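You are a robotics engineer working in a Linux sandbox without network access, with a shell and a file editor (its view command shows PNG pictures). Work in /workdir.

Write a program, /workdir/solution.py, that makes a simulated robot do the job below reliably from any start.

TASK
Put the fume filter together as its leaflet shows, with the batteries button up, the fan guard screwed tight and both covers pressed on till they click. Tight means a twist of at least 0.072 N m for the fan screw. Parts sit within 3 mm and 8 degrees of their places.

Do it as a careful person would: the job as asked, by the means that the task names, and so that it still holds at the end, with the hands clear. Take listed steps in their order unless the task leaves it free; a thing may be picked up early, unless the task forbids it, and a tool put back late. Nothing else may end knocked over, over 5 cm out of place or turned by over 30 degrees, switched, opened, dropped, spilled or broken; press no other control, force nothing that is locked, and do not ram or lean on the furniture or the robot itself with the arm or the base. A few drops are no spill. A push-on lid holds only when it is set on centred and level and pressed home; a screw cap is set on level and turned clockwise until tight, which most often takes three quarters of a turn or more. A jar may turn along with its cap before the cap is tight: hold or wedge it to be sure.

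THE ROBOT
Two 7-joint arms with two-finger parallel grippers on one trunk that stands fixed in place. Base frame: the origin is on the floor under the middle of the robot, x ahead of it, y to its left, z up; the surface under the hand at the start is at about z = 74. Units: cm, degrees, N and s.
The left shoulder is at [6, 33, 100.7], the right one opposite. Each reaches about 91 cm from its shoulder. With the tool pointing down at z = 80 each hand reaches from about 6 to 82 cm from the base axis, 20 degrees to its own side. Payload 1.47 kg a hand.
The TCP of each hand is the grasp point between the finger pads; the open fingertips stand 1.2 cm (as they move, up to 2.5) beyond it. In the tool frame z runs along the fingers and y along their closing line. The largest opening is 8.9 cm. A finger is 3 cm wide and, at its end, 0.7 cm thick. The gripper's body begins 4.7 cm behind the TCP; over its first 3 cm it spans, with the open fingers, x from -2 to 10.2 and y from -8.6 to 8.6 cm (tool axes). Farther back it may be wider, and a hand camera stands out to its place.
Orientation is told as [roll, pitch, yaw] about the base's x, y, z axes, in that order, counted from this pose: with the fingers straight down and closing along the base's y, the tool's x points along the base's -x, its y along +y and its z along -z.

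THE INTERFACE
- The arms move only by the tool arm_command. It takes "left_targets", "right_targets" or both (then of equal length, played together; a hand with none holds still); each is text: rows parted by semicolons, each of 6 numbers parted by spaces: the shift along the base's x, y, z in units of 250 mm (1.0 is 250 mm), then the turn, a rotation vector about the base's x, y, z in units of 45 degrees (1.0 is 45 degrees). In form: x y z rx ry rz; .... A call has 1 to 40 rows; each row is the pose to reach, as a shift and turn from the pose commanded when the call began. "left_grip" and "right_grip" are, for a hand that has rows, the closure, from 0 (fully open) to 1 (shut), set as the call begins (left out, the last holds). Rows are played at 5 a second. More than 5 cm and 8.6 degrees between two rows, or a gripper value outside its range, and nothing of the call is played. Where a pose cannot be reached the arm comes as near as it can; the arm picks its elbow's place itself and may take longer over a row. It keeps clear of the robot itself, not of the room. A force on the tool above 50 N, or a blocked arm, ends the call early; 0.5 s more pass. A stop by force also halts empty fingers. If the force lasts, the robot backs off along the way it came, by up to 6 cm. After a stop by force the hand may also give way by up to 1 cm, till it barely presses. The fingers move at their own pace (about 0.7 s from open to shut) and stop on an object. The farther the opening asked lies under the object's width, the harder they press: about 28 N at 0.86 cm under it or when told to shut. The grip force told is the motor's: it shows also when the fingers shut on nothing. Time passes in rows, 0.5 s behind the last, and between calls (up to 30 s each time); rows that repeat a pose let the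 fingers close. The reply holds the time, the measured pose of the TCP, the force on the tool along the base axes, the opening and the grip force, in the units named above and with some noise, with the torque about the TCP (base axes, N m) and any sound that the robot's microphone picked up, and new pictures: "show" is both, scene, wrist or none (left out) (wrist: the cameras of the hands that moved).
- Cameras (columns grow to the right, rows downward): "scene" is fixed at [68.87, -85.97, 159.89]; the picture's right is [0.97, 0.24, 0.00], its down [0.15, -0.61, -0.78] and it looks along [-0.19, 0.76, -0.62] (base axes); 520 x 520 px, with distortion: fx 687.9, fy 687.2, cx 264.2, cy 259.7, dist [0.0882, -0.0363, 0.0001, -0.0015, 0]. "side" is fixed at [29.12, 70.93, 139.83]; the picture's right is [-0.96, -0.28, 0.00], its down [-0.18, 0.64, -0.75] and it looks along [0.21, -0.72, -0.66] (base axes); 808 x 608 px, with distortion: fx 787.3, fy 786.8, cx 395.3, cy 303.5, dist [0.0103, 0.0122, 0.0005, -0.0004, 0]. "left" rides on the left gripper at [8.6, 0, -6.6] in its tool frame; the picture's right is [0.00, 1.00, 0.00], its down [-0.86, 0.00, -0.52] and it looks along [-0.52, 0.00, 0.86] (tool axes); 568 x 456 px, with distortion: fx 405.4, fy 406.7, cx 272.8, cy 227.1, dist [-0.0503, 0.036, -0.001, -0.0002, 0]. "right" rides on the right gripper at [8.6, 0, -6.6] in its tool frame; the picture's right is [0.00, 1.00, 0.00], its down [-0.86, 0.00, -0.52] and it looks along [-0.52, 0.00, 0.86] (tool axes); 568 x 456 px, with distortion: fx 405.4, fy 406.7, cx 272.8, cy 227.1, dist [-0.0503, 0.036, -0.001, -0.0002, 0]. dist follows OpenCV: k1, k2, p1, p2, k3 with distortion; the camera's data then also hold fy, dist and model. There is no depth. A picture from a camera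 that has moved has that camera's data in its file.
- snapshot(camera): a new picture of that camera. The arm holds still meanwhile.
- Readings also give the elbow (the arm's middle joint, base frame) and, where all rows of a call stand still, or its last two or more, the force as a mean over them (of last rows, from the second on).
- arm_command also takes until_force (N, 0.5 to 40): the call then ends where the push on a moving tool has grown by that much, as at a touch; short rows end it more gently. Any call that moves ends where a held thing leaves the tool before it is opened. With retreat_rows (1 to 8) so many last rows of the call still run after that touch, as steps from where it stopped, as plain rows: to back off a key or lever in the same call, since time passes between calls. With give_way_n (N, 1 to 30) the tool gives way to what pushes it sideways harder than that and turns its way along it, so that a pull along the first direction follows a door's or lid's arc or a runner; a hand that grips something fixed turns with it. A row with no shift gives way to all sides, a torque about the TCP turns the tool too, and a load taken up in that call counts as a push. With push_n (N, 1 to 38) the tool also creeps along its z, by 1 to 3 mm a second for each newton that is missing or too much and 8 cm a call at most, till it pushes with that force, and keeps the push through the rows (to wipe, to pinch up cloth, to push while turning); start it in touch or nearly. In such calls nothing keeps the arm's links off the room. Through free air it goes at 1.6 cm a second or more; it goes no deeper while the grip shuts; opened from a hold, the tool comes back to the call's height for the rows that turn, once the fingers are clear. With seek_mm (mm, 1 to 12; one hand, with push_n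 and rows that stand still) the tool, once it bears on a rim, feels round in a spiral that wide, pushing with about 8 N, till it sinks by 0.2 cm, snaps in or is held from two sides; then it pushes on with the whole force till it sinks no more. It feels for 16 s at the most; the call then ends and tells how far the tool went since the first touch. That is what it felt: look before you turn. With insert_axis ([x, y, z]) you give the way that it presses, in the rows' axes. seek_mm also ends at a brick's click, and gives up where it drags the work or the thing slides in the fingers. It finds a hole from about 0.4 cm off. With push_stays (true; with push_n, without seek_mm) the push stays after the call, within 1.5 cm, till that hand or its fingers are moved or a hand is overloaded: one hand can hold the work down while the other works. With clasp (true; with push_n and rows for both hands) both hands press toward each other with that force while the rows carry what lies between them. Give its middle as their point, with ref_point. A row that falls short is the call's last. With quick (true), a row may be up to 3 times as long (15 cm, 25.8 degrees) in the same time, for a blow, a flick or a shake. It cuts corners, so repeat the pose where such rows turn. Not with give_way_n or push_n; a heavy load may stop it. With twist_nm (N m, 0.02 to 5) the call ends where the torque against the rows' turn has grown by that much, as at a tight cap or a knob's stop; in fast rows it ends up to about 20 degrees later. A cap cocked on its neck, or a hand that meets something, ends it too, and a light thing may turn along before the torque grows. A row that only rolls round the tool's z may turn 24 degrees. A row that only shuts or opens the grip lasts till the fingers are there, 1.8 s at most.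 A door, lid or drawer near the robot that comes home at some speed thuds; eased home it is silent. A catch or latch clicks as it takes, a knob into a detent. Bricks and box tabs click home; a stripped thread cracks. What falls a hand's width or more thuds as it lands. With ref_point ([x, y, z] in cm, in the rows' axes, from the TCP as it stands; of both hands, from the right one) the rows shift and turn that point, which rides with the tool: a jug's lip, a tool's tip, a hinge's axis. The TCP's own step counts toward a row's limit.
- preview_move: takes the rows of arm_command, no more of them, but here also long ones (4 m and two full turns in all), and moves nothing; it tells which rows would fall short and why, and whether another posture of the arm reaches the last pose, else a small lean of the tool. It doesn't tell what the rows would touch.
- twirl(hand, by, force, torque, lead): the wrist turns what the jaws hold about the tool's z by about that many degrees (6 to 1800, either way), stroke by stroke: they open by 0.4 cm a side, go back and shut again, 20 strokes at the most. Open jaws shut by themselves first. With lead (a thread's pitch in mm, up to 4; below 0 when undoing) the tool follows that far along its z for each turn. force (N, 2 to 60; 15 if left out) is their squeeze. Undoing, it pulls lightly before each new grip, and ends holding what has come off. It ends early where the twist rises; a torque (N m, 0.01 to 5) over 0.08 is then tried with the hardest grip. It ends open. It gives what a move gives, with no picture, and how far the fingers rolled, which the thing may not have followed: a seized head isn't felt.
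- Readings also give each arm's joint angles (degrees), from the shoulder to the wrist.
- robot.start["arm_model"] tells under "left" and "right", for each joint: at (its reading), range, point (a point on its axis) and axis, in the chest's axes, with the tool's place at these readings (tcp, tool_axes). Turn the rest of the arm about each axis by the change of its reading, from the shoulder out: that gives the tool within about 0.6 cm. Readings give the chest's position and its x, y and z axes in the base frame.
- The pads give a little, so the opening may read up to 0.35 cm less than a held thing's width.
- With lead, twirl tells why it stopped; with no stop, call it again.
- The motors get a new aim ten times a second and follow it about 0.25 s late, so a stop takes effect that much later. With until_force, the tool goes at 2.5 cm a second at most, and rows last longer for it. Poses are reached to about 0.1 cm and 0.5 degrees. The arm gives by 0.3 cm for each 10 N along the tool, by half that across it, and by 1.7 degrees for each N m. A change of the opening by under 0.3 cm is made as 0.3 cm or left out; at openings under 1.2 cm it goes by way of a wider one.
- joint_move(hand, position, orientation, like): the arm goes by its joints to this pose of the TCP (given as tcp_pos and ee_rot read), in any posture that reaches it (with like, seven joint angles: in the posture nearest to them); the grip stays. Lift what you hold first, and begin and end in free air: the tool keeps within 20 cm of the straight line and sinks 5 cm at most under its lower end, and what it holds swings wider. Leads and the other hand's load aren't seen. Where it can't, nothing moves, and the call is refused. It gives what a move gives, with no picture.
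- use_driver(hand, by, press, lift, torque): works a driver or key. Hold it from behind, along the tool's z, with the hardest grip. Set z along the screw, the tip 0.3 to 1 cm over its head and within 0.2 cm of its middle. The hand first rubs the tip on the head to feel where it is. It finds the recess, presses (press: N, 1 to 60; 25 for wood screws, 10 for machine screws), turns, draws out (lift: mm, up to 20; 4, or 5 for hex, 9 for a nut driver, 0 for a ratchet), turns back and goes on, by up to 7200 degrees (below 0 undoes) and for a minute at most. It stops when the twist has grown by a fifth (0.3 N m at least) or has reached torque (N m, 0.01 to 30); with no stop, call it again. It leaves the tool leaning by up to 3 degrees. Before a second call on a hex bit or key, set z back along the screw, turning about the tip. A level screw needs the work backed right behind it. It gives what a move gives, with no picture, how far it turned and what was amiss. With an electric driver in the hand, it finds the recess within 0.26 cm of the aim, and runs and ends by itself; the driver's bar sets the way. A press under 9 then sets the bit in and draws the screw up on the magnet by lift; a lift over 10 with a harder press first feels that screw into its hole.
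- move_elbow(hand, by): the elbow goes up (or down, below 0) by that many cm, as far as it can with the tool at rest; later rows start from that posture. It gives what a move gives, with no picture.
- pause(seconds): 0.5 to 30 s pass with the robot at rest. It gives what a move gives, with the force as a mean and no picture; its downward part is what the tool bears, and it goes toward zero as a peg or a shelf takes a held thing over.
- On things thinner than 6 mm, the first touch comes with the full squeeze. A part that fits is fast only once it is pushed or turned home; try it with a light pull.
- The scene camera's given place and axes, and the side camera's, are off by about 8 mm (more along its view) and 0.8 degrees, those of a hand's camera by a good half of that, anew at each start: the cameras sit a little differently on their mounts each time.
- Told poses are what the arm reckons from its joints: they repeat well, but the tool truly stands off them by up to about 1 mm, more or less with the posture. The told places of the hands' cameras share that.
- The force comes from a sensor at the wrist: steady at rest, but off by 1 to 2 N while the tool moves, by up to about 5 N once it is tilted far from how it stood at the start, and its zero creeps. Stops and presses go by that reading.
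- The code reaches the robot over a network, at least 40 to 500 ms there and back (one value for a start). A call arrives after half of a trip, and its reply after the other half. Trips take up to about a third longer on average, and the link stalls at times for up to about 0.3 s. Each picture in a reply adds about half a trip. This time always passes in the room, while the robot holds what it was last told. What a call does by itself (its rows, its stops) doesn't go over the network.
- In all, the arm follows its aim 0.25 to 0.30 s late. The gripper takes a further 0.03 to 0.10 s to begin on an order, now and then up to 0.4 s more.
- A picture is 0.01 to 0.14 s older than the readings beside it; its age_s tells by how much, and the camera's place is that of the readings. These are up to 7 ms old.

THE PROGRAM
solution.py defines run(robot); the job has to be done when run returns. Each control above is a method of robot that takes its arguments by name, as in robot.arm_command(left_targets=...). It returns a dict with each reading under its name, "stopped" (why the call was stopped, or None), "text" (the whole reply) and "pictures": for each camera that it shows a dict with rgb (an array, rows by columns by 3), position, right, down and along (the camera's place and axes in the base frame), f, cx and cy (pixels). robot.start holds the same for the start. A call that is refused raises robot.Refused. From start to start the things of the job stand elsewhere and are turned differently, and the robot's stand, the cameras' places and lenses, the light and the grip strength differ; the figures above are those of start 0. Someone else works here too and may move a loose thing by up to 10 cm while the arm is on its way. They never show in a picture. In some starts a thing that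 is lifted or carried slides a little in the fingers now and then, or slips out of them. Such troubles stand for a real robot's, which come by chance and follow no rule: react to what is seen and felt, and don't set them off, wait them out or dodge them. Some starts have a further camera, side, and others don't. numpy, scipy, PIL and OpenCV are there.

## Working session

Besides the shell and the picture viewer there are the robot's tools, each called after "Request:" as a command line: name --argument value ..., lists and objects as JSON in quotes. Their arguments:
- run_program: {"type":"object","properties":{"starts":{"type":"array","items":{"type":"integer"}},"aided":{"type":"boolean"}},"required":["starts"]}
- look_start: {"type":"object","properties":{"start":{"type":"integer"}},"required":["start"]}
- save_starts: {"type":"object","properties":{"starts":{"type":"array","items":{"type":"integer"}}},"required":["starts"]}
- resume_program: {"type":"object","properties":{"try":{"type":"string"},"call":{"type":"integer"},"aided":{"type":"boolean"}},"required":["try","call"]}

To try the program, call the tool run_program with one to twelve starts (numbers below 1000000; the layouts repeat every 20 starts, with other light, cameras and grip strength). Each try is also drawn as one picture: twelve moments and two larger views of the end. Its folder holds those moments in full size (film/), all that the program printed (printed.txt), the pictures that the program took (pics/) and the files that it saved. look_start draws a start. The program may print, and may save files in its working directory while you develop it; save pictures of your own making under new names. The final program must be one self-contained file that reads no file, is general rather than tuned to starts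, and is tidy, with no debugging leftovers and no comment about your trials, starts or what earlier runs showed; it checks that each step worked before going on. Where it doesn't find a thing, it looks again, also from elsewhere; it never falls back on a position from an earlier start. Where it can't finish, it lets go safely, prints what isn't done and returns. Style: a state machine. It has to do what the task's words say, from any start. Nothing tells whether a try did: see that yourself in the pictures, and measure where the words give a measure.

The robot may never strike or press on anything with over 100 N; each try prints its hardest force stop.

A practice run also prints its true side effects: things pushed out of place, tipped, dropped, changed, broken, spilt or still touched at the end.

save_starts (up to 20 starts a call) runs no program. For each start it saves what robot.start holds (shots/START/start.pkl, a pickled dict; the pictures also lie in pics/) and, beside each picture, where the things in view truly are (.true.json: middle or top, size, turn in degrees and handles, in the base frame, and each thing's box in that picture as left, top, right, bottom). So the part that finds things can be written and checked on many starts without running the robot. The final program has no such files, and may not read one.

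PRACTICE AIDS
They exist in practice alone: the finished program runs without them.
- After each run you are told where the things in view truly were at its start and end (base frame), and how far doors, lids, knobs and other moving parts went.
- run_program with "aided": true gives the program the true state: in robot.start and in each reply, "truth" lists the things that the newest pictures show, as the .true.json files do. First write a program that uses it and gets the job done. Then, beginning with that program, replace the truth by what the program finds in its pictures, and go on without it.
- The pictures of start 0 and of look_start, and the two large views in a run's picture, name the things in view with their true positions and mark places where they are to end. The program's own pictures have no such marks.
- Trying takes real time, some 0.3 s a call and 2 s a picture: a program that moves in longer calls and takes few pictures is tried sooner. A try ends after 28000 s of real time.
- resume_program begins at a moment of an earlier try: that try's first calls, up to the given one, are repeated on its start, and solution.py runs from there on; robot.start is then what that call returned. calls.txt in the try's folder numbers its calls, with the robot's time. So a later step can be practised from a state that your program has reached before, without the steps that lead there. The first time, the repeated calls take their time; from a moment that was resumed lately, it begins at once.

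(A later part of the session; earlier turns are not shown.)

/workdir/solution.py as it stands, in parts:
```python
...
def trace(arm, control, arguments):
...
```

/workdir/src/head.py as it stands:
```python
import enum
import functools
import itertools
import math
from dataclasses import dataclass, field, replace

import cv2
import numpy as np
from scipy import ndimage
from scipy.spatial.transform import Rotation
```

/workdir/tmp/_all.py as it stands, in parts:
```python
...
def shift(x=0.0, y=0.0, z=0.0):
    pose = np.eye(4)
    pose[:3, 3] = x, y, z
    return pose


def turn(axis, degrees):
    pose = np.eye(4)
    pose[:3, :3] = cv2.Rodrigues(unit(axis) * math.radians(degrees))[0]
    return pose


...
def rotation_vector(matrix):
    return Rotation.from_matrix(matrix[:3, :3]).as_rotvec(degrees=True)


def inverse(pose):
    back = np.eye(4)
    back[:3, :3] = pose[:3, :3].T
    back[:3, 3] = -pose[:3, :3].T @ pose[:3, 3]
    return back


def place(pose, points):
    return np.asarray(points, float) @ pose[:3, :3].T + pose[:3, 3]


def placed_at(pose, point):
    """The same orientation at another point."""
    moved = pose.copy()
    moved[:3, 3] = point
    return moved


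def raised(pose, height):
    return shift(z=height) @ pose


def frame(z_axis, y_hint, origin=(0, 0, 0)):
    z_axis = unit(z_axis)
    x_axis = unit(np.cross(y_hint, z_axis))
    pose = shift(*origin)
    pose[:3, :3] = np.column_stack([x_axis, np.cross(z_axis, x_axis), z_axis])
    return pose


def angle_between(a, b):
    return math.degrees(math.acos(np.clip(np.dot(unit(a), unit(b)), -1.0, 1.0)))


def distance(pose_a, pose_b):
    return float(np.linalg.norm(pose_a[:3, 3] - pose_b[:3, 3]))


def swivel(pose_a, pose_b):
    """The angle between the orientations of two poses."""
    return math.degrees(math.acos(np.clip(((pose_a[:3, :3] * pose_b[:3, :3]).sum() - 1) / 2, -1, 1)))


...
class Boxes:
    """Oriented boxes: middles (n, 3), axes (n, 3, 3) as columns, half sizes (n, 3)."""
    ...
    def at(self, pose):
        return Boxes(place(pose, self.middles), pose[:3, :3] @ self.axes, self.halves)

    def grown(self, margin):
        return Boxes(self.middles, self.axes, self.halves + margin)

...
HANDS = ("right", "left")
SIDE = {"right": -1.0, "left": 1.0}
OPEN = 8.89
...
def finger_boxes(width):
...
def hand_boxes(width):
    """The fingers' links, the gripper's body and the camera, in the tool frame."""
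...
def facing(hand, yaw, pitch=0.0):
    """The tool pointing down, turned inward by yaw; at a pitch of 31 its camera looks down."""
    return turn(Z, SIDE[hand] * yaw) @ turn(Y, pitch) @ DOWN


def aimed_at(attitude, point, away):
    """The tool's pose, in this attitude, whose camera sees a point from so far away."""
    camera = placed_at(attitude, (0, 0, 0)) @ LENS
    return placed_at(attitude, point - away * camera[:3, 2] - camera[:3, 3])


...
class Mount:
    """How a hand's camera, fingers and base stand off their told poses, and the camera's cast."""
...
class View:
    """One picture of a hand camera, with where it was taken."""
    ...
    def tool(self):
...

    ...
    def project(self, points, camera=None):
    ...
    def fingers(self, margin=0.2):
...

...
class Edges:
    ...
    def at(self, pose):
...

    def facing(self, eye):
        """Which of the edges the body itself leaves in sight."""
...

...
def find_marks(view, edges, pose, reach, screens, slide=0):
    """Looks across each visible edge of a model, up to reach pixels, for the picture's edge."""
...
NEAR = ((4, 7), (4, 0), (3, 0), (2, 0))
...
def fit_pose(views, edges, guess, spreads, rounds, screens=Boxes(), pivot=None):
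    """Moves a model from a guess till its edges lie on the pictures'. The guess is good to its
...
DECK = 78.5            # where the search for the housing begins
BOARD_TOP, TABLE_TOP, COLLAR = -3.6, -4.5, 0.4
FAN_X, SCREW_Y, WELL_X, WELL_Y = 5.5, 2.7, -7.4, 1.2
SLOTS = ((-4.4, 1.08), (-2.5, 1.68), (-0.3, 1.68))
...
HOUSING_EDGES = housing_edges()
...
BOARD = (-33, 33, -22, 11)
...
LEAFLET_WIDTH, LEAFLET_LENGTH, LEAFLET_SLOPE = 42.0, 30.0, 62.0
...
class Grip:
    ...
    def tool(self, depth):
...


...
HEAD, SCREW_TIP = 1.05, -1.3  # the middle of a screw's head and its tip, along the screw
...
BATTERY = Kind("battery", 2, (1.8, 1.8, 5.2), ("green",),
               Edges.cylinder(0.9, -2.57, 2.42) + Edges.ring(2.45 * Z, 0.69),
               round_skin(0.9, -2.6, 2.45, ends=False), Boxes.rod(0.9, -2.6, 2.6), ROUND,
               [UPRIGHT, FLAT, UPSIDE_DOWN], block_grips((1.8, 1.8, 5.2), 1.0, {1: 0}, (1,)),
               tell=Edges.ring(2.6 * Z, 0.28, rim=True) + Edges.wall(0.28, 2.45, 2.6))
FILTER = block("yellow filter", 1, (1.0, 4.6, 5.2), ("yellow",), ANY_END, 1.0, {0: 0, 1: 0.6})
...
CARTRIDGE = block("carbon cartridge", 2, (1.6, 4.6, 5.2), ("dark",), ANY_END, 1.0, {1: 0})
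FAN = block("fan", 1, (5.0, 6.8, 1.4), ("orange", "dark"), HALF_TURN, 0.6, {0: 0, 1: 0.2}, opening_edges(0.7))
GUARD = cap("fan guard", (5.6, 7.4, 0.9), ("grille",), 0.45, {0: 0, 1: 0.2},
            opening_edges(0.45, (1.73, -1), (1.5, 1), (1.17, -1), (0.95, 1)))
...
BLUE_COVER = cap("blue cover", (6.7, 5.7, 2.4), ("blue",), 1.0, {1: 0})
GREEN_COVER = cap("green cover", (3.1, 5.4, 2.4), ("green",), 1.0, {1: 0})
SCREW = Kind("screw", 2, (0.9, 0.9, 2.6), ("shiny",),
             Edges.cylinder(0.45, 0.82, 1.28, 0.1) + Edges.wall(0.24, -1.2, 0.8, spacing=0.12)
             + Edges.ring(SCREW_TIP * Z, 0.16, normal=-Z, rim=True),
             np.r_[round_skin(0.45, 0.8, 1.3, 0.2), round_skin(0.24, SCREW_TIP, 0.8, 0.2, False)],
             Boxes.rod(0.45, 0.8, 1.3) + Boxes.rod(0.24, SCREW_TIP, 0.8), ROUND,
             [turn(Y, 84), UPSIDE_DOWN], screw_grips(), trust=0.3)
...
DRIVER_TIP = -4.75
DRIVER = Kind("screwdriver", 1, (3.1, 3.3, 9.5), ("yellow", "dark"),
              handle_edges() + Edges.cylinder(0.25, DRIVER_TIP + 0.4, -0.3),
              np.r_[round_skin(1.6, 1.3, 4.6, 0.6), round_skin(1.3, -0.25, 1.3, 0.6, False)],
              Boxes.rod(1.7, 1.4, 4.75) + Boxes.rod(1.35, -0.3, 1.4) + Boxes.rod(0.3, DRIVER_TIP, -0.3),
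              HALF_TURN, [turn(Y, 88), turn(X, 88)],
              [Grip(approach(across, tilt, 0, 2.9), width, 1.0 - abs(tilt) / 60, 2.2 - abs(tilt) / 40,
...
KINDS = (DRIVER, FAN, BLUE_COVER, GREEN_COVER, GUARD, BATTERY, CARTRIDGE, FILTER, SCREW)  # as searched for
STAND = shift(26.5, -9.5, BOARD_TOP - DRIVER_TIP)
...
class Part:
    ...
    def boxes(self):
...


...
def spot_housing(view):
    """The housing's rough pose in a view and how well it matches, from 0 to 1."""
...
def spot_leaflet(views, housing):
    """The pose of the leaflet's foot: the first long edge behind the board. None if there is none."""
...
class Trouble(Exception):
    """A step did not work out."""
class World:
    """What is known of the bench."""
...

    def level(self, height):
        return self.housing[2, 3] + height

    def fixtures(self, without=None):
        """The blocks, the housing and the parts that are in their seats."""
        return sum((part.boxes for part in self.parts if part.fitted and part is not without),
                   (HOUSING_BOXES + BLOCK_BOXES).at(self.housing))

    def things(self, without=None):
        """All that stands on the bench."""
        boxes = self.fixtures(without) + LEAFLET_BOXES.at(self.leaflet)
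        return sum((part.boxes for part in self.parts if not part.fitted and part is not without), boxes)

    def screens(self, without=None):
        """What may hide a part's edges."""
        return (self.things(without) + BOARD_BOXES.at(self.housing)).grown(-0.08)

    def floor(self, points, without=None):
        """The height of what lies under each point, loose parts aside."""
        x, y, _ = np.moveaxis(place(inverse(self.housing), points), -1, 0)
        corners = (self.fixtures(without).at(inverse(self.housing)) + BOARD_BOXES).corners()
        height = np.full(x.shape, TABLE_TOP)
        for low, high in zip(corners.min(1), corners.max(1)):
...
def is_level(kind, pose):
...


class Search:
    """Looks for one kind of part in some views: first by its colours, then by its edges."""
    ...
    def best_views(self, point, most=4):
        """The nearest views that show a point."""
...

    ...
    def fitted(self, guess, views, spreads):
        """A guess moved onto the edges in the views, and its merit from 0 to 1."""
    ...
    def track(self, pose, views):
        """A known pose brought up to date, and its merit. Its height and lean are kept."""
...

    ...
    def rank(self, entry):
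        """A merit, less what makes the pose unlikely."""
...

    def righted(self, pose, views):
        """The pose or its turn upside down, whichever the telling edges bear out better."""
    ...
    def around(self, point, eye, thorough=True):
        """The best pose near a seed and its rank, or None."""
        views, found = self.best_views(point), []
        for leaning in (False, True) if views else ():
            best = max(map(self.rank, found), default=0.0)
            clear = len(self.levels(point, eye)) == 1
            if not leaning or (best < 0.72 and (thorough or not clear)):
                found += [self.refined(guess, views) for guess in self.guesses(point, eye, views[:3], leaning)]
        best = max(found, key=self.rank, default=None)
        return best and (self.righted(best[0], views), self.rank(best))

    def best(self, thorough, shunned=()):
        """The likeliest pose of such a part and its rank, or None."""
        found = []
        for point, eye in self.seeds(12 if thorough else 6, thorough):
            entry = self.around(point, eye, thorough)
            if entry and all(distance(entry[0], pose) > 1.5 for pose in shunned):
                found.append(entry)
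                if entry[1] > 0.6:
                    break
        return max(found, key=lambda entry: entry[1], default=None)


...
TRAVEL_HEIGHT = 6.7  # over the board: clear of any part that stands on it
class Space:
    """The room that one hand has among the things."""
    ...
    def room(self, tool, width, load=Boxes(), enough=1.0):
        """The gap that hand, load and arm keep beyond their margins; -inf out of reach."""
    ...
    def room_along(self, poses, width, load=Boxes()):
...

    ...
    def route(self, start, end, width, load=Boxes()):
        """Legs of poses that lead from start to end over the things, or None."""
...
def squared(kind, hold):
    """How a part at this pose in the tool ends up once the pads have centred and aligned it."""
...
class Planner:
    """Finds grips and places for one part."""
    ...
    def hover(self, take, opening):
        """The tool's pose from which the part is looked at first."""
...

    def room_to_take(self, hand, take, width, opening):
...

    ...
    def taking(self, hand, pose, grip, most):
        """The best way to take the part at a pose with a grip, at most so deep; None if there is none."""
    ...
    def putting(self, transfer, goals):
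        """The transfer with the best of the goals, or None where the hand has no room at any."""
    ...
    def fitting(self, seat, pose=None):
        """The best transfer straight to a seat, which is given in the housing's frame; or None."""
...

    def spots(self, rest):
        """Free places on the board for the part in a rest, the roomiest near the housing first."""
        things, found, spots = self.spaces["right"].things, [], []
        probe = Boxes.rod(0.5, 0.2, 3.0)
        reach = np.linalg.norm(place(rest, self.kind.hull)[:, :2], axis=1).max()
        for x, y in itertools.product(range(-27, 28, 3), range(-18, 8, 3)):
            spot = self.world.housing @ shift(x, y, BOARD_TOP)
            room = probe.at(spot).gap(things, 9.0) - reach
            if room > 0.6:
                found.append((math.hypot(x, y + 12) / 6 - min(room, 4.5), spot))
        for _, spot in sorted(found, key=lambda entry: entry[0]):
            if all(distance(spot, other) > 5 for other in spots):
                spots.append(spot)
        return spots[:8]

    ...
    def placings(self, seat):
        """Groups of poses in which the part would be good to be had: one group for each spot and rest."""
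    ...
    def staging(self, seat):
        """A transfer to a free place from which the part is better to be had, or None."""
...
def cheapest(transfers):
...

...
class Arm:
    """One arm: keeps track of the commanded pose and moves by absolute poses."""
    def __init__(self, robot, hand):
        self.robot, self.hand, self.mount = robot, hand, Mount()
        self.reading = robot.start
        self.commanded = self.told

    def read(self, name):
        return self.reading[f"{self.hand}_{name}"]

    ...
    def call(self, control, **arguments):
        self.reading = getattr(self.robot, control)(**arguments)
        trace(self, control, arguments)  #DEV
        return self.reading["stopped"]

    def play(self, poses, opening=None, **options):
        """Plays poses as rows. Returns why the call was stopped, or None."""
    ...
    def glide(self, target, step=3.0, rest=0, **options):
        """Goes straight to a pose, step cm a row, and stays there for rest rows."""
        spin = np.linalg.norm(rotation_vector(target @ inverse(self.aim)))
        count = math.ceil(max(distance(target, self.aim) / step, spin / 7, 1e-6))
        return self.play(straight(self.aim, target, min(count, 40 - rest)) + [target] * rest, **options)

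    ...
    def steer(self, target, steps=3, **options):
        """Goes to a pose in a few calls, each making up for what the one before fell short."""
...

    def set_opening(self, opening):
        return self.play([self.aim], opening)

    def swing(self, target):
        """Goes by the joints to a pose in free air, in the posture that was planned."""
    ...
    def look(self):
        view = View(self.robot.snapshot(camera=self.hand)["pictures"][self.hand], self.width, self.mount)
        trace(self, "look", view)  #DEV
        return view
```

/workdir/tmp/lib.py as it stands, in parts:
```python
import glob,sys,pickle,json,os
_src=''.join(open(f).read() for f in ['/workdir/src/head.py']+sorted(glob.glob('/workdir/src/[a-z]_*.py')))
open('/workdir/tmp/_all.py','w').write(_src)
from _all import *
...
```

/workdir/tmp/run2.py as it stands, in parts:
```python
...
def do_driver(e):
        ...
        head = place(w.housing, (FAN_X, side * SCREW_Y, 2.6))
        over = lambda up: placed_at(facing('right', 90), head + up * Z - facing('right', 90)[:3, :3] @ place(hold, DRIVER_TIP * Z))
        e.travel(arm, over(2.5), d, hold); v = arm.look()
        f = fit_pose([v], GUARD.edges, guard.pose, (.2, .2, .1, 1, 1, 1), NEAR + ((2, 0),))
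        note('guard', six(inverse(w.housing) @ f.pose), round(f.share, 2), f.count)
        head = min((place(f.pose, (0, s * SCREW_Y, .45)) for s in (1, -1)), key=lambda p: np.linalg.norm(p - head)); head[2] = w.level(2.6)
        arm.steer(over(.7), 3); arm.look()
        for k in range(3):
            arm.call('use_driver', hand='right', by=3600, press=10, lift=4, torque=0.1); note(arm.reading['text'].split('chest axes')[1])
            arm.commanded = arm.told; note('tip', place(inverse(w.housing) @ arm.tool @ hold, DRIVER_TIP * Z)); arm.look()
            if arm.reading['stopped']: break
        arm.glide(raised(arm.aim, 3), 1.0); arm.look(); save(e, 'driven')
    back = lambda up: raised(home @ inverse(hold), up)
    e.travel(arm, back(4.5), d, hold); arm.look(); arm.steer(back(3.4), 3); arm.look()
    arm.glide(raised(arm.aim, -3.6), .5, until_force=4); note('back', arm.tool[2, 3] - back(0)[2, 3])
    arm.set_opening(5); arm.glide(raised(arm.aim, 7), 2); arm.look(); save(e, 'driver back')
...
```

```bash
cd /workdir; python3 - <<'EOF'
p='src/f_search.py'
s=open(p).read()
s=s.replace('''        return best and (self.righted(best[0], views), self.rank(best))
''','''        return best and (best[0], self.rank(best) - 0.2 * (len(views) == 1))
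''')
s=s.replace('''                if entry[1] > 0.6:
                    break''','''                if entry[1] > 0.6 and is_level(self.kind, entry[0]):
                    break''')
s=s.replace('''    def level(self, height):
        return self.housing[2, 3] + height
''','''    def level(self, height):
        return self.housing[2, 3] + height

    def loose(self, kind):
        return [part for part in self.parts if part.kind is kind and not part.fitted]

    def follow(self, view, without, screens):
        """The board may slide: moves the housing, and the parts with it, to where a view shows it."""
        fit = fit_pose([view], HOUSING_EDGES, self.housing, (0.15, 0.15, 1e-3, 1e-3, 1e-3, 0.25), NEAR,
                       sum((part.boxes.grown(0.1) for part in self.parts if part is not without), screens))
        if fit.share > 0.5 and fit.count > 50:
            for part in self.parts:
                part.pose = fit.pose @ inverse(self.housing) @ part.pose
            self.housing = fit.pose

    def stands_plainly(self, part):
        """Whether a part stands upright and wholly on the board."""
        corners = part.boxes.at(inverse(self.housing)).corners().reshape(-1, 3)
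        low, high = corners.min(0), corners.max(0)
        return (part.pose[2, 2] > 0.999 and abs(low[2] - BOARD_TOP) < 0.2
                and (low[:2] > BOARD[::2]).all() and (high[:2] < BOARD[1::2]).all())
''')
open(p,'w').write(s)

p='src/h_arm.py'
s=open(p).read()
s=s.replace('''        self.reading = robot.start
        self.commanded = self.told
''','''        self.reading = robot.start
        self.commanded = self.told
        self.gripped = None  # the opening at which the fingers stopped on a part
        self.sounds = ""
''')
s=s.replace('''        trace(self, control, arguments)  #DEV
        return self.reading["stopped"]
''','''        self.sounds += str(self.reading.get("heard") or "")
        if self.gripped and self.width < self.gripped - 0.3:
            self.gripped, self.commanded = None, self.told
            raise Trouble("the part has left the fingers")
        return self.reading["stopped"]
''')
s=s.replace('''        spin = np.linalg.norm(rotation_vector(target @ inverse(self.aim)))
        count = math.ceil(max(distance(target, self.aim) / step, spin / 7, 1e-6))''','''        count = math.ceil(max(distance(target, self.aim) / step, swivel(target, self.aim) / 7, 1e-6))''')
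s=s.replace('''    def set_opening(self, opening):
        return self.play([self.aim], opening)
''','''    def feel(self, target, force, step=0.5):
        """Goes to a pose, or as far as a touch; a second go tells a touch from a jolt."""
        return self.glide(target, step, until_force=force) and self.glide(target, step, until_force=force)

    def set_opening(self, opening):
        self.gripped = None
        self.play([self.aim], opening)
''')
s=s.replace('''        view = View(self.robot.snapshot(camera=self.hand)["pictures"][self.hand], self.width, self.mount)
        trace(self, "look", view)  #DEV
        return view
''','''        return View(self.robot.snapshot(camera=self.hand)["pictures"][self.hand], self.width, self.mount)


GLANCES = ((0, 0), (90, 0), (90, 50), (180, 10), (45, 15), (135, 15), (90, 31), (0, 15), (45, -10))


def parked(hand):
    return placed_at(facing(hand, 60), (28, SIDE[hand] * 50, 105))


class Rig:
    """The two arms at the bench: one works while the other waits aside."""

    def __init__(self, robot, world):
        self.world = world
        self.arms = {hand: Arm(robot, hand) for hand in HANDS}
        self.arm = self.arms["right"]
        self.part = self.hold = None  # the part in the fingers, and its pose in the tool

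    @property
    def load(self):
        return self.part.kind.boxes.at(self.hold) if self.part else Boxes()

    @property
    def held(self):
        return self.arm.tool @ self.hold

    def use(self, hand):
        if hand != self.arm.hand:
            self.travel(parked(self.arm.hand))
            self.arm = self.arms[hand]

    def rise(self):
        """Goes straight up until the fingers and their load are over the parts."""
        lowest = (finger_boxes(round(self.arm.width, 1)) + self.load).at(self.arm.tool).corners()[..., 2].min()
        way = self.world.level(BOARD_TOP + TRAVEL_HEIGHT) - lowest
        if way > 0.1:
            self.arm.glide(raised(self.arm.aim, way), 2.0)

    def travel(self, goal):
        """Goes to a pose over the things; if need be, by way of the hand's parking place."""
        arm, space = self.arm, Space(self.world, self.arm.hand, self.part)
        for detour in (False, True):
            if detour:
                self.rise()
                arm.follow(space.route(arm.aim, parked(arm.hand), arm.width, self.load) or [])
                arm.swing(parked(arm.hand))
            legs = space.route(arm.aim, goal, arm.width, self.load)
            if legs is not None and arm.follow(legs):
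                raise Trouble("the arm was stopped on its way")
            if distance(arm.tool, goal) < 0.8 and swivel(arm.tool, goal) < 3:
                return
        raise Trouble("the arm finds no way")

    def outlook(self, hand, yaw, pitch, point, away):
        """A free pose from which the hand's camera sees a point from about so far; or None."""
        space = Space(self.world, hand)
        for more in range(0, 10, 2):
            pose = aimed_at(facing(hand, yaw, pitch), point, away + more)
            lowest = (finger_boxes(OPEN) + hand_boxes(OPEN)).at(pose).corners()[..., 2].min()
            if lowest > self.world.level(BOARD_TOP + TRAVEL_HEIGHT) and space.room(pose, OPEN) > 0.6:
                return pose
        return None

    def views_from(self, hand, poses):
        self.use(hand)
        views = []
        for pose in poses:
            self.travel(pose)
            views.append(self.arm.look())
        return views

    def views_of(self, point, away=19):
        """Up to four views of a point from different sides, by the hand that is best placed for it."""
        poses = {hand: [self.outlook(hand, yaw, pitch, point, away) for yaw, pitch in GLANCES] for hand in HANDS}
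        hand = max(HANDS, key=lambda hand: 2 * sum(pose is not None for pose in poses[hand][:4])
                   + 1.5 * (hand == self.arm.hand) + SIDE[hand] * point[1] / 20)
        return self.views_from(hand, [pose for pose in poses[hand] if pose is not None][:4])

    def grasp(self, transfer):
        """Shuts the fingers on a part and checks that they hold it as planned."""
        arm, kind, width = self.arm, transfer.part.kind, transfer.grip.width
        hold = squared(kind, inverse(arm.tool) @ transfer.pose)
        arm.set_opening(0.0 if kind in (SCREW, DRIVER) else width - 0.9)
        least = width - 0.4 if kind is not SCREW else 0.8 if transfer.grip.fits else 0.35
        if not least < arm.width < width + (0.4 if kind is not SCREW or transfer.grip.fits else 1.5):
            arm.set_opening(transfer.opening)
            raise Trouble("the fingers missed the part")
        arm.gripped, self.part, self.hold = arm.width, transfer.part, hold

    def check_hold(self, view):
        """Measures how the part sits in the fingers, where it may have slid."""
        kind, guess = self.part.kind, view.tool @ self.hold
        pivot = placed_at(view.tool, place(guess, HEAD * Z * (kind is SCREW)))
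        screens, skew = self.world.screens(self.part), 4.0 if kind is SCREW else 0.2
        firm = fit_pose([view], kind.edges, guess, (0.1, 0.03, 0.03, skew, 0.3, skew), NEAR + ((2, 0),), screens, pivot)
        slid = max((fit_pose([view], kind.edges, raised(pivot @ turn(Y, spin) @ inverse(pivot) @ guess, -sag),
                             (0.3, 0.03, 0.3, skew, 5, skew), NEAR + ((2, 0),), screens, pivot)
                    for sag in (0, 0.3, 0.7) for spin in (0, -8, 8)), key=lambda fit: fit.share)
        fit = slid if slid.share > firm.share + 0.12 else firm
        note("hold", kind.name, six(inverse(pivot) @ fit.pose @ inverse(guess) @ pivot), round(firm.share, 2), round(slid.share, 2), fit.count); show(view, kind.edges, fit.pose, "hold")  #DEV
        if fit.share < 0.3:
            raise Trouble("the part is not seen in the fingers")
        self.hold = inverse(view.tool) @ fit.pose

    def carrying(self, pose, over=0.0):
        """The tool's pose that has the held part so far over a pose."""
        return raised(pose, over) @ inverse(self.hold)

    def lower(self, pose, force):
        """Lowers the held part toward a pose till it bears on something. Returns how far over it that is."""
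        self.arm.feel(raised(self.arm.aim, pose[2, 3] - self.held[2, 3] - 0.3), force)
        return self.held[2, 3] - pose[2, 3]

    def release(self):
        self.part.pose = self.held
        self.arm.set_opening(np.clip(self.arm.width + 0.8, 1.8, OPEN))
        self.part = self.hold = None
        self.arm.glide(raised(self.arm.aim, 5), 2.0)
''')
open(p,'w').write(s)
EOF
cat > src/i_job.py <<'EOF'


# --------------------------------------------------------------------------- the job

@dataclass(eq=False)
class Step:
    """A part goes into its seat, which is given in the housing's frame."""
    kind: Kind
    seat: np.ndarray
    entry: float       # how far over its seat the part meets the rim
    fall: float = 0.0  # how far over its seat it is let go
    part: Part = None  # the part, once it is in the seat
    tight: bool = False


def leaflet_steps():
    return ([Step(BATTERY, shift(WELL_X, side * WELL_Y, -0.6), 3.6) for side in (1, -1)]
            + [Step(kind, shift(x, 0, -0.6), 3.6) for kind, (x, _) in zip((FILTER, CARTRIDGE, CARTRIDGE), SLOTS)]
            + [Step(FAN, shift(FAN_X, 0, 0.7), 0.4), Step(GUARD, shift(FAN_X, 0, 1.28), 0.57)]
            + [Step(SCREW, shift(FAN_X, side * SCREW_Y, 1.3), 1.73, 1.0) for side in (1, -1)]
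            + [Step(DRIVER, STAND, 3.0), Step(BLUE_COVER, shift(-2.1, 0, 1.2), 2.0),
               Step(GREEN_COVER, shift(WELL_X, 0, 1.2), 2.0)])


class State(enum.Enum):
    CALIBRATE = enum.auto()
    SURVEY = enum.auto()
    PLAN = enum.auto()
    TAKE = enum.auto()
    DRIVE = enum.auto()
    FIT = enum.auto()
    CHECK = enum.auto()
    SET_DOWN = enum.auto()
    LOCATE = enum.auto()
    RECOVER = enum.auto()
    FINISH = enum.auto()
    END = enum.auto()


FIRST_LOOKS = ((55, -6, 32), (55, -6, 42), (55, -18, 36), (55, 8, 36), (44, 0, 36))
CALIBRATION_VIEWS = ((90, 31, 28), (0, 0, 20), (90, 0, 18), (90, 31, 19), (180, 15, 20), (270, 0, 18))
SURVEY_ATTITUDES = ((90, 31), (0, 5), (90, 0))
MOST_SETBACKS = 10  # for each step
TIGHTENING = 0.11   # N m


class Job:
    """The state machine: each state is a method that returns the next state."""

    def __init__(self, robot):
        self.robot, self.world = robot, World()
        self.rig = Rig(robot, self.world)
        self.steps = leaflet_steps()
        self.state = State.CALIBRATE
        self.calibrated = False
        self.surveys = self.setbacks = 0
        self.part = self.transfer = self.then = None

    @property
    def arm(self):
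        return self.rig.arm

    @property
    def step(self):
        return next((step for step in self.steps if not step.part), None)

    @property
    def loose_screws(self):
        return [step for step in self.steps if step.kind is SCREW and not step.tight]

    def planner(self, part):
        return Planner(self.world, part, {hand: arm.aim for hand, arm in self.rig.arms.items()})

    def run(self):
        while self.state is not State.END:
            checkpoint(self)  #DEV
            try:
                self.state = getattr(self, self.state.name.lower())()
            except (Trouble, self.robot.Refused) as trouble:
                print(f"{self.state.name.lower()}, {self.step.kind.name if self.step else 'end'}: {trouble}")
                note("TROUBLE", trouble)  #DEV
                self.setbacks += 1
                self.state = (State.END if self.setbacks > MOST_SETBACKS + 2
                              else State.FINISH if self.setbacks > MOST_SETBACKS else State.RECOVER)
        self.report()

    def report(self):
        undone = [step.kind.name for step in self.steps if not step.part] + ["screw not tight"] * len(self.loose_screws)
        print("Not done: " + ", ".join(undone) if undone else "The fume filter is put together.")

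    # ----- finding things

    def calibrate(self):
        """Finds the housing, and from it how the cameras and fingers of both hands sit."""
        world, rig = self.world, self.rig
        for hand in reversed(HANDS):
            rig.arms[hand].set_opening(OPEN)
            rig.arms[hand].swing(parked(hand))
        rig.arm = rig.arms["right"]
        x, y, away = FIRST_LOOKS[self.setbacks % len(FIRST_LOOKS)]
        self.arm.swing(aimed_at(facing("right", 90, 31), np.array([x, y, DECK]), away))
        housing, match = spot_housing(self.arm.look())
        if match < 0.4:
            raise Trouble("the housing is not seen")
        world.housing, world.leaflet = housing, housing @ shift(0, 13.5, TABLE_TOP) @ turn(X, LEAFLET_SLOPE)
        for hand in HANDS:
            mount = rig.arms[hand].mount = Mount()
            poses = [aimed_at(facing(hand, yaw, pitch), world.housing[:3, 3], away + self.setbacks)
                     for yaw, pitch, away in CALIBRATION_VIEWS]
            poses = [pose for pose in poses if Space(world, hand).room(pose, OPEN) > 0.3]
            housing = calibrate(rig.views_from(hand, poses), world.housing) if poses else None
            if housing is None:
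                raise Trouble("the housing is not seen clearly")
            if hand == "right":
                world.housing = housing
            mount.base = world.housing @ inverse(housing)
        self.calibrated, self.setbacks = True, 0
        return State.SURVEY

    def survey(self):
        """Looks over the whole bench, each time from other places, and takes stock of the loose parts."""
        world, rig, views = self.world, self.rig, []
        yaw, pitch = SURVEY_ATTITUDES[self.surveys % len(SURVEY_ATTITUDES)]
        wider = 3 * (self.surveys % 4)
        for hand in sorted(HANDS, key=lambda hand: hand != self.arm.hand):
            spots = [(-SIDE[hand] * x, y, BOARD_TOP) for y, xs in ((4, (2, 16, 30 + wider)), (-13, (30 + wider, 16, 2)))
                     for x in xs]
            poses = [rig.outlook(hand, yaw, pitch, spot, 28) for spot in place(world.housing, spots)]
            views += rig.views_from(hand, [pose for pose in poses if pose is not None])
        if not self.surveys:
            foot = spot_leaflet(views, world.housing)
            world.leaflet = world.leaflet if foot is None else foot
        self.surveys += 1
        world.parts = [part for part in world.parts if part.fitted]
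        for kind in KINDS:
            self.take_stock(kind, views, self.surveys > 1)
        if not world.loose(self.step.kind):
            self.part = None
            raise Trouble("the part is not found")
        return State.PLAN

    def take_stock(self, kind, views, thorough):
        """Finds the parts of a kind in the views; a doubtful find is looked at from close by."""
        world, shunned = self.world, []
        if kind is DRIVER and not any(part.kind is DRIVER for part in world.parts):
            pose, merit = Search(world, kind, views).standing(world.housing @ STAND)
            note("driver", six(inverse(world.housing) @ pose), merit)  #DEV
            world.parts += [Part(kind, pose)] * int(merit > 0.45)
        while sum(part.kind is kind for part in world.parts) < kind.count and len(shunned) < 3:
            found = Search(world, kind, views).best(thorough or bool(shunned), shunned)
            if not found or found[1] < 0.15:
                return
            note("found", kind.name, six(inverse(world.housing) @ found[0]), round(found[1], 2))  #DEV
            part = Part(kind, found[0])
            world.parts.append(part)
            if not (found[1] > 0.5 and world.stands_plainly(part) or self.inspect(part)):
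                world.parts.remove(part)
                shunned.append(found[0])

    def inspect(self, part, away=19):
        """Looks for a part round its last known place, from several sides. Returns whether it is found."""
        for _ in range(3):
            point = part.pose[:3, 3]
            views = self.rig.views_of(point, away)
            search = Search(self.world, part.kind, views, part)
            found = views and search.near(point)
            note("inspect", part.kind.name, found and (six(inverse(self.world.housing) @ found[0]), round(found[1], 2)))  #DEV
            if not found or found[1] < (0.4 if away < 25 else 0.25):
                return False
            part.pose = search.righted(found[0], views)
            for view in views: show(view, part.kind.edges, part.pose, "inspect")  #DEV
            if away < 25 and np.linalg.norm(part.pose[:3, 3] - point) < 5:
                return True
            away = 19
        return False

    def locate(self):
        """Finds the part in hand again: in its seat, near its last place, or by a new survey."""
        world, part = self.world, self.part
        if part.kind is self.step.kind and distance(part.pose, world.housing @ self.step.seat) < 8:
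            if self.is_seated(self.rig.views_of(place(world.housing, self.step.seat[:3, 3]))):
                return self.step_done()
        x, y, _ = part.pose[:3, 3]
        part.pose = placed_at(part.pose, (x, y, world.floor(part.pose[None, :3, 3], part)[0] + 1))
        return State.PLAN if self.inspect(part) or self.inspect(part, 32) else State.SURVEY

    def is_seated(self, views):
        seat = self.world.housing @ self.step.seat
        if self.transfer and self.then is State.FIT:
            seat = raised(self.world.housing @ self.transfer.goal, -self.step.fall)
        pose, merit = Search(self.world, self.part.kind, views, self.part).fitted(
            seat, views, (0.1, 0.1, 0.3, 1.5, 1.5, 1.5))
        note("seated?", six(inverse(seat) @ pose), round(merit, 2))  #DEV
        for view in views: show(view, self.part.kind.edges, pose, "seat")  #DEV
        if merit < 0.4 or distance(pose, seat) > 0.3 or swivel(pose, seat) > 5:
            return False
        self.part.pose = seat
        return True

    # ----- moving a part

    def plan(self):
        """Picks a transfer: into the seat, else to a better place, else of a neighbour out of the way."""
        step = self.step
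        if step is None:
            return State.FINISH
        planners = [self.planner(part) for part in self.world.loose(step.kind)]
        if not planners:
            return State.SURVEY
        self.part, goal = planners[0].part, raised(step.seat, step.fall)
        self.transfer, self.then = None, State.DRIVE
        if step.kind is DRIVER and self.loose_screws:
            self.transfer = planners[0].driving([screw.part.pose for screw in self.loose_screws])
        if not self.transfer:
            self.transfer, self.then = cheapest(planner.fitting(goal) for planner in planners), State.FIT
        if not self.transfer:
            near = [part for part in self.world.parts if not part.fitted and part.kind not in (step.kind, DRIVER)
                    and distance(part.pose, self.part.pose) < 14]
            planners += map(self.planner, sorted(near, key=lambda part: distance(part.pose, self.part.pose)))
            stagings = (planner.staging(self.seat_of(planner.kind)) for planner in planners)
            self.transfer, self.then = next(filter(None, stagings), None), State.SET_DOWN
        if not self.transfer:
            raise Trouble("there is no way to take the part")
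        self.part = self.transfer.part
        t = self.transfer; note("plan", self.part.kind.name, t.hand, self.then.name, "tilt", round(t.grip.tilt), "w", t.grip.width, t.opening, "cost", round(t.cost, 2), six(inverse(self.world.housing) @ t.pose), six(t.goal))  #DEV
        return State.TAKE

    def seat_of(self, kind):
        return next(raised(step.seat, step.fall) for step in self.steps if step.kind is kind and not step.part)

    def sight(self, slack):
        """Looks at the part that is to be taken, and moves the grip along with it."""
        transfer, view = self.transfer, self.arm.look()
        pose, merit = Search(self.world, self.part.kind, [view], self.part).track(transfer.pose, [view])
        note("sight", six(shift(*-transfer.pose[:3, 3]) @ pose @ inverse(transfer.pose) @ shift(*transfer.pose[:3, 3])), round(merit, 2)); show(view, self.part.kind.edges, pose, "sight")  #DEV
        if merit < 0.4 or distance(pose, transfer.pose) > slack:
            raise Trouble("the part is not where it was")
        transfer.take = pose @ inverse(transfer.pose) @ transfer.take
        transfer.pose = self.part.pose = pose

    def take(self):
        transfer, rig, planner = self.transfer, self.rig, self.planner(self.part)
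        rig.use(transfer.hand)
        arm = self.arm
        arm.set_opening(transfer.opening)
        rig.travel(planner.hover(transfer.take, transfer.opening))
        self.sight(1.0)
        if planner.room_to_take(transfer.hand, transfer.take, transfer.grip.width, transfer.opening) < 0.08:
            return State.PLAN
        if arm.feel(raised(transfer.take, 0.5), 4, 1.0):
            raise Trouble("the fingers met something")
        self.sight(0.4)
        if self.part.kind is SCREW:  # it is so low that the fingertips have to touch what it lies on
            arm.steer(raised(transfer.take, 0.3), 2)
            if arm.feel(raised(arm.aim, -0.6), 2, 0.15):
                transfer.pose = raised(transfer.pose, arm.tool[2, 3] - transfer.take[2, 3])
        else:
            arm.steer(transfer.take, 1, until_force=4)
        note("at take", six(inverse(transfer.take) @ arm.tool))  #DEV
        rig.grasp(transfer)
        if self.then is State.DRIVE:
            transfer.goal = inverse(self.world.housing) @ transfer.pose
        arm.glide(raised(arm.aim, 4.0 if self.part.kind is DRIVER else 3.0), 1.5)
        return self.then

    def set_down(self):
        """Stands the held part on a free place."""
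        rig = self.rig
        goal = self.world.housing @ self.transfer.goal
        rig.travel(rig.carrying(goal, 1.5))
        with contextlib.suppress(Trouble):
            rig.check_hold(self.arm.look())
        self.arm.glide(rig.carrying(goal, 0.8), 1.0, until_force=3)
        rig.lower(goal, 2)
        rig.release()
        self.setbacks += 0.5
        rig.rise()
        return State.PLAN if self.inspect(self.part) else State.LOCATE

    def aim_point(self, view):
        """The pose at which the held part is to be let go, as a view from over the seat shows it."""
        world, screens = self.world, self.rig.load.at(view.tool).grown(0.1)
        if self.part.kind is not DRIVER:
            before = world.housing  #DEV
            world.follow(view, self.part, screens)
            note("housing", six(inverse(before) @ world.housing)); show(view, HOUSING_EDGES, world.housing, "housing")  #DEV
        goal = world.housing @ self.transfer.goal
        if self.part.kind is SCREW:
            goal = placed_at(goal, self.screw_hole(view, goal, screens) + (self.step.fall - self.step.entry - SCREW_TIP) * Z)
        return goal

    def screw_hole(self, view, near, screens):
        """The top of the guard's hole that is nearest to a pose."""
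        guard = next(part for part in self.world.parts if part.kind is GUARD)
        fit = fit_pose([view], GUARD.edges, guard.pose, (0.15, 0.15, 0.05, 0.3, 0.3, 1), NEAR + ((2, 0),),
                       self.world.screens(guard) + screens)
        note("guard", six(inverse(guard.pose) @ fit.pose), round(fit.share, 2), fit.count); show(view, GUARD.edges, fit.pose, "guard")  #DEV
        holes = place(fit.pose if fit.share > 0.4 else guard.pose, [(0, side * SCREW_Y, 0.45) for side in (1, -1)])
        return min(holes, key=lambda hole: np.linalg.norm(hole - near[:3, 3]))

    def fit(self):
        """Brings the held part over its seat, aims by sight, lowers it by feel and lets go."""
        rig, arm, step = self.rig, self.arm, self.step
        rim = step.entry - step.fall
        rig.travel(rig.carrying(self.world.housing @ self.transfer.goal, rim + 1.0))
        for _ in range(3):
            view = arm.look()
            rig.check_hold(view)
            goal = self.aim_point(view)
            if Space(self.world, arm.hand, self.part).room(rig.carrying(goal, 0.3), arm.width) < 0:
                raise Trouble("the part has slid too far in the fingers")
            arm.steer(rig.carrying(goal, rim + 0.25))
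            note("aimed", six(shift(*-goal[:3, 3]) @ rig.held @ inverse(goal) @ shift(*goal[:3, 3])))  #DEV
            if self.insert(goal):
                rig.release()
                return State.CHECK
            arm.glide(raised(arm.aim, goal[2, 3] + rim + 1.0 - rig.held[2, 3]), 1.0)
        raise Trouble("the part does not go in")

    def insert(self, goal):
        """Lowers the held part into its seat, feeling round where it is caught. Returns whether it is in."""
        rig, arm, kind = self.rig, self.arm, self.part.kind
        arm.sounds = ""
        over = rig.lower(goal, 3)
        note("lowered", round(over, 2))  #DEV
        if over > 0.25:
            arm.look()  #DEV
            arm.play([arm.aim], push_n=3 if kind is SCREW else 10, seek_mm=2.5)
            note("sought", six(shift(*-goal[:3, 3]) @ rig.held @ inverse(goal) @ shift(*goal[:3, 3])), arm.reading["text"].split("chest axes")[1][70:])  #DEV
            over = rig.lower(goal, 3)
            note("lowered", round(over, 2))  #DEV
        if over < 0.25 and kind in (BLUE_COVER, GREEN_COVER):
            for push in (25, 38):
                if not arm.sounds:
                    arm.play([arm.aim] * 10, push_n=push)
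            self.step.tight = bool(arm.sounds)
        return over < 0.25

    def check(self):
        """Sees whether the part that was let go is in its seat."""
        return self.step_done() if self.is_seated([self.arm.look()]) else self.fail("the part is not in its seat")

    def fail(self, why):
        raise Trouble(why)

    def step_done(self):
        if self.part.kind is DRIVER and self.loose_screws:
            self.setbacks += 1
            return State.PLAN
        self.part.fitted, self.step.part, self.setbacks = True, self.part, 0
        self.part = self.transfer = None
        return State.PLAN

    # ----- screws

    def drive(self):
        """Tightens the screws with the driver in the hand."""
        rig, arm = self.rig, self.arm
        for step in self.loose_screws:
            head = place(step.part.pose, -SCREW_TIP * Z)
            attitude = self.planner(self.part).driving_attitude(arm.hand, head, rig.hold)
            over = lambda height: placed_at(attitude, head + height * Z - attitude[:3, :3] @ place(rig.hold, DRIVER_TIP * Z))
            rig.travel(over(2.0))
            view = arm.look()
            rig.check_hold(view)
            screens = rig.load.at(view.tool).grown(0.1)
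            self.world.follow(view, self.part, screens)
            head = self.screw_hole(view, step.part.pose, screens) + 0.87 * Z
            arm.steer(over(0.6))
            arm.look()  #DEV
            for _ in range(3):
                stopped = arm.call("use_driver", hand=arm.hand, by=3600, press=10, lift=4, torque=TIGHTENING)
                arm.commanded = arm.told
                note(arm.reading["text"].split("chest axes")[1][70:], "tip", place(inverse(self.world.housing) @ rig.held, DRIVER_TIP * Z)); arm.look()  #DEV
                if stopped:
                    break
            arm.glide(raised(arm.aim, 3.0), 1.0)
            arm.look()  #DEV
            step.tight = "twist has grown" in (stopped or "")
        return State.FIT

    # ----- setbacks and the end

    def recover(self):
        """Gets the hand empty and clear, then looks for the part again."""
        rig = self.rig
        if not self.calibrated:
            return State.CALIBRATE
        if rig.part and not self.arm.gripped:
            rig.part.pose, rig.part, rig.hold = rig.held, None, None
        rig.rise()
        if rig.part:
            self.transfer.take, self.transfer.pose = self.arm.tool, rig.held
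            planner = self.planner(rig.part)
            transfer = next(filter(None, (planner.putting(self.transfer, goals)
                                          for goals in planner.placings(self.seat_of(rig.part.kind)))), None)
            if not transfer:
                raise Trouble("there is no place for the part")
            self.transfer, self.then = transfer, State.SET_DOWN
            return State.SET_DOWN
        return State.LOCATE if self.part else State.PLAN

    def finish(self):
        """Lets go of what is still held, where it bears on something, and takes the hand aside."""
        rig = self.rig
        if rig.part and self.arm.gripped:
            self.arm.feel(raised(self.arm.aim, self.world.level(TABLE_TOP) - rig.held[2, 3]), 3, 1.0)
            rig.release()
        rig.part = None
        if self.calibrated:
            rig.rise()
            rig.travel(parked(self.arm.hand))
        return State.END


def run(robot):
    Job(robot).run()
EOF
python3 - <<'EOF'
p='/workdir/src/head.py'
s=open(p).read()
open(p,'w').write("import contextlib\n"+s)
p='/workdir/src/f_search.py'
s=open(p).read()
s+='''
    def near(self, point):
        """The likeliest pose of such a part at or round a point and its rank, or None."""
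        found = self.around(point, self.views[0].eye)
        others = self.best(True) if not found or found[1] < 0.65 else None
        return max(filter(None, (found, others)), key=lambda entry: entry[1], default=None)

    def standing(self, pose):
        """The best turn of an upright pose about its axis, and its merit."""
        views = self.best_views(pose[:3, 3])
        return max((self.track(pose @ turn(Z, yaw), views) for yaw in range(-30, 150, 20)), key=lambda entry: entry[1])
'''
open(p,'w').write(s)
p='/workdir/src/g_planning.py'
s=open(p).read()
s=s.replace('''    def spots(self, rest):''','''    def driving_attitude(self, hand, head, hold):
        """The tool's attitude for driving a screw: upright if the arm reaches that, else leaning a little."""
        inward = np.cross(head - (6, 33 * SIDE[hand], 0), Z)
        for lean in range(7):
            attitude = turn(inward, lean) @ facing(hand, 90)
            pose = placed_at(attitude, head - attitude[:3, :3] @ place(hold, DRIVER_TIP * Z))
            if self.spaces[hand].room_along([pose, raised(pose, 3.0)], DRIVER.size[1]) > 0:
                return attitude
        return None

    def driving(self, screws):
        """The best way to take the driver from behind, by a hand that reaches these screws; or None."""
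        ways = []
        for hand, grip in itertools.product(HANDS, (grip for grip in DRIVER.grips if grip.tilt < 1)):
            transfer = self.part.pose[2, 2] > 0.98 and self.taking(hand, self.part.pose, grip, grip.most)
            attitudes = [self.driving_attitude(hand, place(screw, -SCREW_TIP * Z), transfer.hold)
                         for screw in screws] if transfer else [None]
            if all(attitude is not None for attitude in attitudes):
                lean = max(angle_between(attitude[:3, 2], -Z) for attitude in attitudes)
                ways.append(replace(transfer, cost=transfer.cost + lean, goal=STAND))
        return cheapest(ways)

    def spots(self, rest):''')
open(p,'w').write(s)
EOF
cat > tmp/dev.py <<'EOF'


import pickle, os, time, io
np.set_printoptions(precision=2, suppress=True, linewidth=200)
LOG = None
CALLS = [0]
def note(*words):
    global LOG
    if LOG is None: LOG = open('log.txt', 'a')
    print(*words, file=LOG, flush=True)
def six(pose):
    return np.r_[pose[:3, 3], rotation_vector(pose)].round(2)
class Spy:
    def __init__(self, robot): self.robot, self.start, self.Refused = robot, robot.start, robot.Refused
    def __getattr__(self, control):
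        def call(**arguments):
            try: r = getattr(self.robot, control)(**arguments)
            except self.Refused as e:
                CALLS[0] += 1; note(f'  #{CALLS[0]} REFUSED {control}', str(e)[:200]); raise
            CALLS[0] += 1
            if control == 'snapshot':
                note(f'  #{CALLS[0]} look {arguments["camera"]}'); return r
            hand = arguments.get('hand') or ('left' if 'left_targets' in arguments else 'right')
            opts = {k.replace(hand + '_', ''): (round(float(v), 3) if isinstance(v, float) else v) for k, v in arguments.items() if not k.endswith('targets') and k not in ('position', 'orientation', 'like', 'hand')}
            rows = arguments.get(hand + '_targets', '').count(';') + 1
            extra = {k: v for k, v in r.items() if not k.startswith(('left_', 'right_', 'chest', 'stopped', 'right ', 'left ')) and k not in ('time', 'text', 'pictures', 'truth') and v}
            g = lambda n: r[hand + '_' + n]
            note(f"  #{CALLS[0]} t={r['time']:.1f} {hand[0]} {control[:9]} n={rows} {opts} p={g('tcp_pos')} r={g('ee_rot')} f={g('force')} w={g('grip_width')} j={np.round(g('joint angles')).astype(int).tolist()}", (r['stopped'] or '').split(';')[0][10:], extra or '')
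            return r
        return call
_look = Arm.look
def look(self):
    view = _look(self); view.name = CALLS[0]; return view
Arm.look = look
SHOWN = []
def show(view, edges, pose, label):
    m = find_marks(view, edges, pose, 2, view.fingers())
    with open('shown.pkl', 'ab') as f:
        pickle.dump((view.name, label, view.project(place(pose, m.points)).astype(np.float32), view.project(pose[:3, 3]), view.width, pose), f)
class Saver(pickle.Pickler):
    def persistent_id(self, o):
        if isinstance(o, Spy): return 'robot'
        if isinstance(o, Kind): return 'K' + o.name
        if isinstance(o, State): return 'S' + o.name
        if isinstance(o, type) and o.__name__ in globals() and o.__module__ == Job.__module__: return 'C' + o.__name__
class Loader(pickle.Unpickler):
    robot = None
    def persistent_load(self, p):
        if p == 'robot': return self.robot
        return {'K': lambda n: [k for k in KINDS if k.name == n][0], 'S': lambda n: State[n], 'C': lambda n: globals()[n]}[p[0]](p[1:])
def checkpoint(job):
    note(f'== {job.state.name} @{CALLS[0]} {job.step.kind.name if job.step else ""} setbacks={job.setbacks} cpu={time.process_time():.0f}')
    for arm in job.rig.arms.values(): arm.reading = {k: v for k, v in arm.reading.items() if k not in ('pictures', 'truth')}
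    with open('states.pkl', 'ab') as f:
        b = io.BytesIO(); Saver(b).dump(job); pickle.dump((CALLS[0], job.state.name, b.getvalue()), f)
def load_job(folder, call, robot=None, name=None):
    with open(f'/workdir/runs/{folder}/states.pkl', 'rb') as f:
        while True:
            n, state, blob = pickle.load(f)
            if n == call and name in (None, state): break
    loader = Loader(io.BytesIO(blob)); loader.robot = robot
    return loader.load()
RESUME = None
def run(robot):
    robot = Spy(robot)
    if RESUME:
        job = load_job(*RESUME[:2], robot); CALLS[0] = RESUME[1]
        job.rig.arm.reading = robot.start
    else:
        job = Job(robot)
    try: job.run()
    except Exception:
        import traceback; note(traceback.format_exc()); raise
    note('END', f'cpu={time.process_time():.0f}')
EOF
cat > tmp/build.py <<'EOF'
"""build.py final | dev [run call] [extra.py]"""
import glob,sys
src=''.join(open(f).read() for f in ['/workdir/src/head.py']+sorted(glob.glob('/workdir/src/[a-z]_*.py')))
args=sys.argv[2:]
if sys.argv[1]=='final':
    src=''.join(l for l in src.splitlines(True) if '#DEV' not in l)
else:
    src+=open('/workdir/tmp/dev.py').read()
    for f in [a for a in args if a.endswith('.py')]: src+=open(f).read()
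    args=[a for a in args if not a.endswith('.py')]
    if args: src+=f'RESUME = ({args[0]!r}, {args[1]})\n'
open('/workdir/solution.py','w').write(src.rstrip()+'\n')
compile(src,'solution.py','exec'); print(len(src.splitlines()),'lines')
EOF
python3 - <<'EOF'
p='/workdir/tmp/lib.py'
s=open(p).read()
s=s.replace("open('/workdir/tmp/_all.py','w').write(_src)","_src+=open('/workdir/tmp/dev.py').read()+'\\ndef note(*a): VERBOSE[0] and print(*a)\\ndef show(*a): pass\\nVERBOSE=[False]\\n'\nopen('/workdir/tmp/_all.py','w').write(_src)")
open(p,'w').write(s)
EOF
python3 tmp/build.py dev; python3 -c "import solution"
```

```text
2259 lines
```

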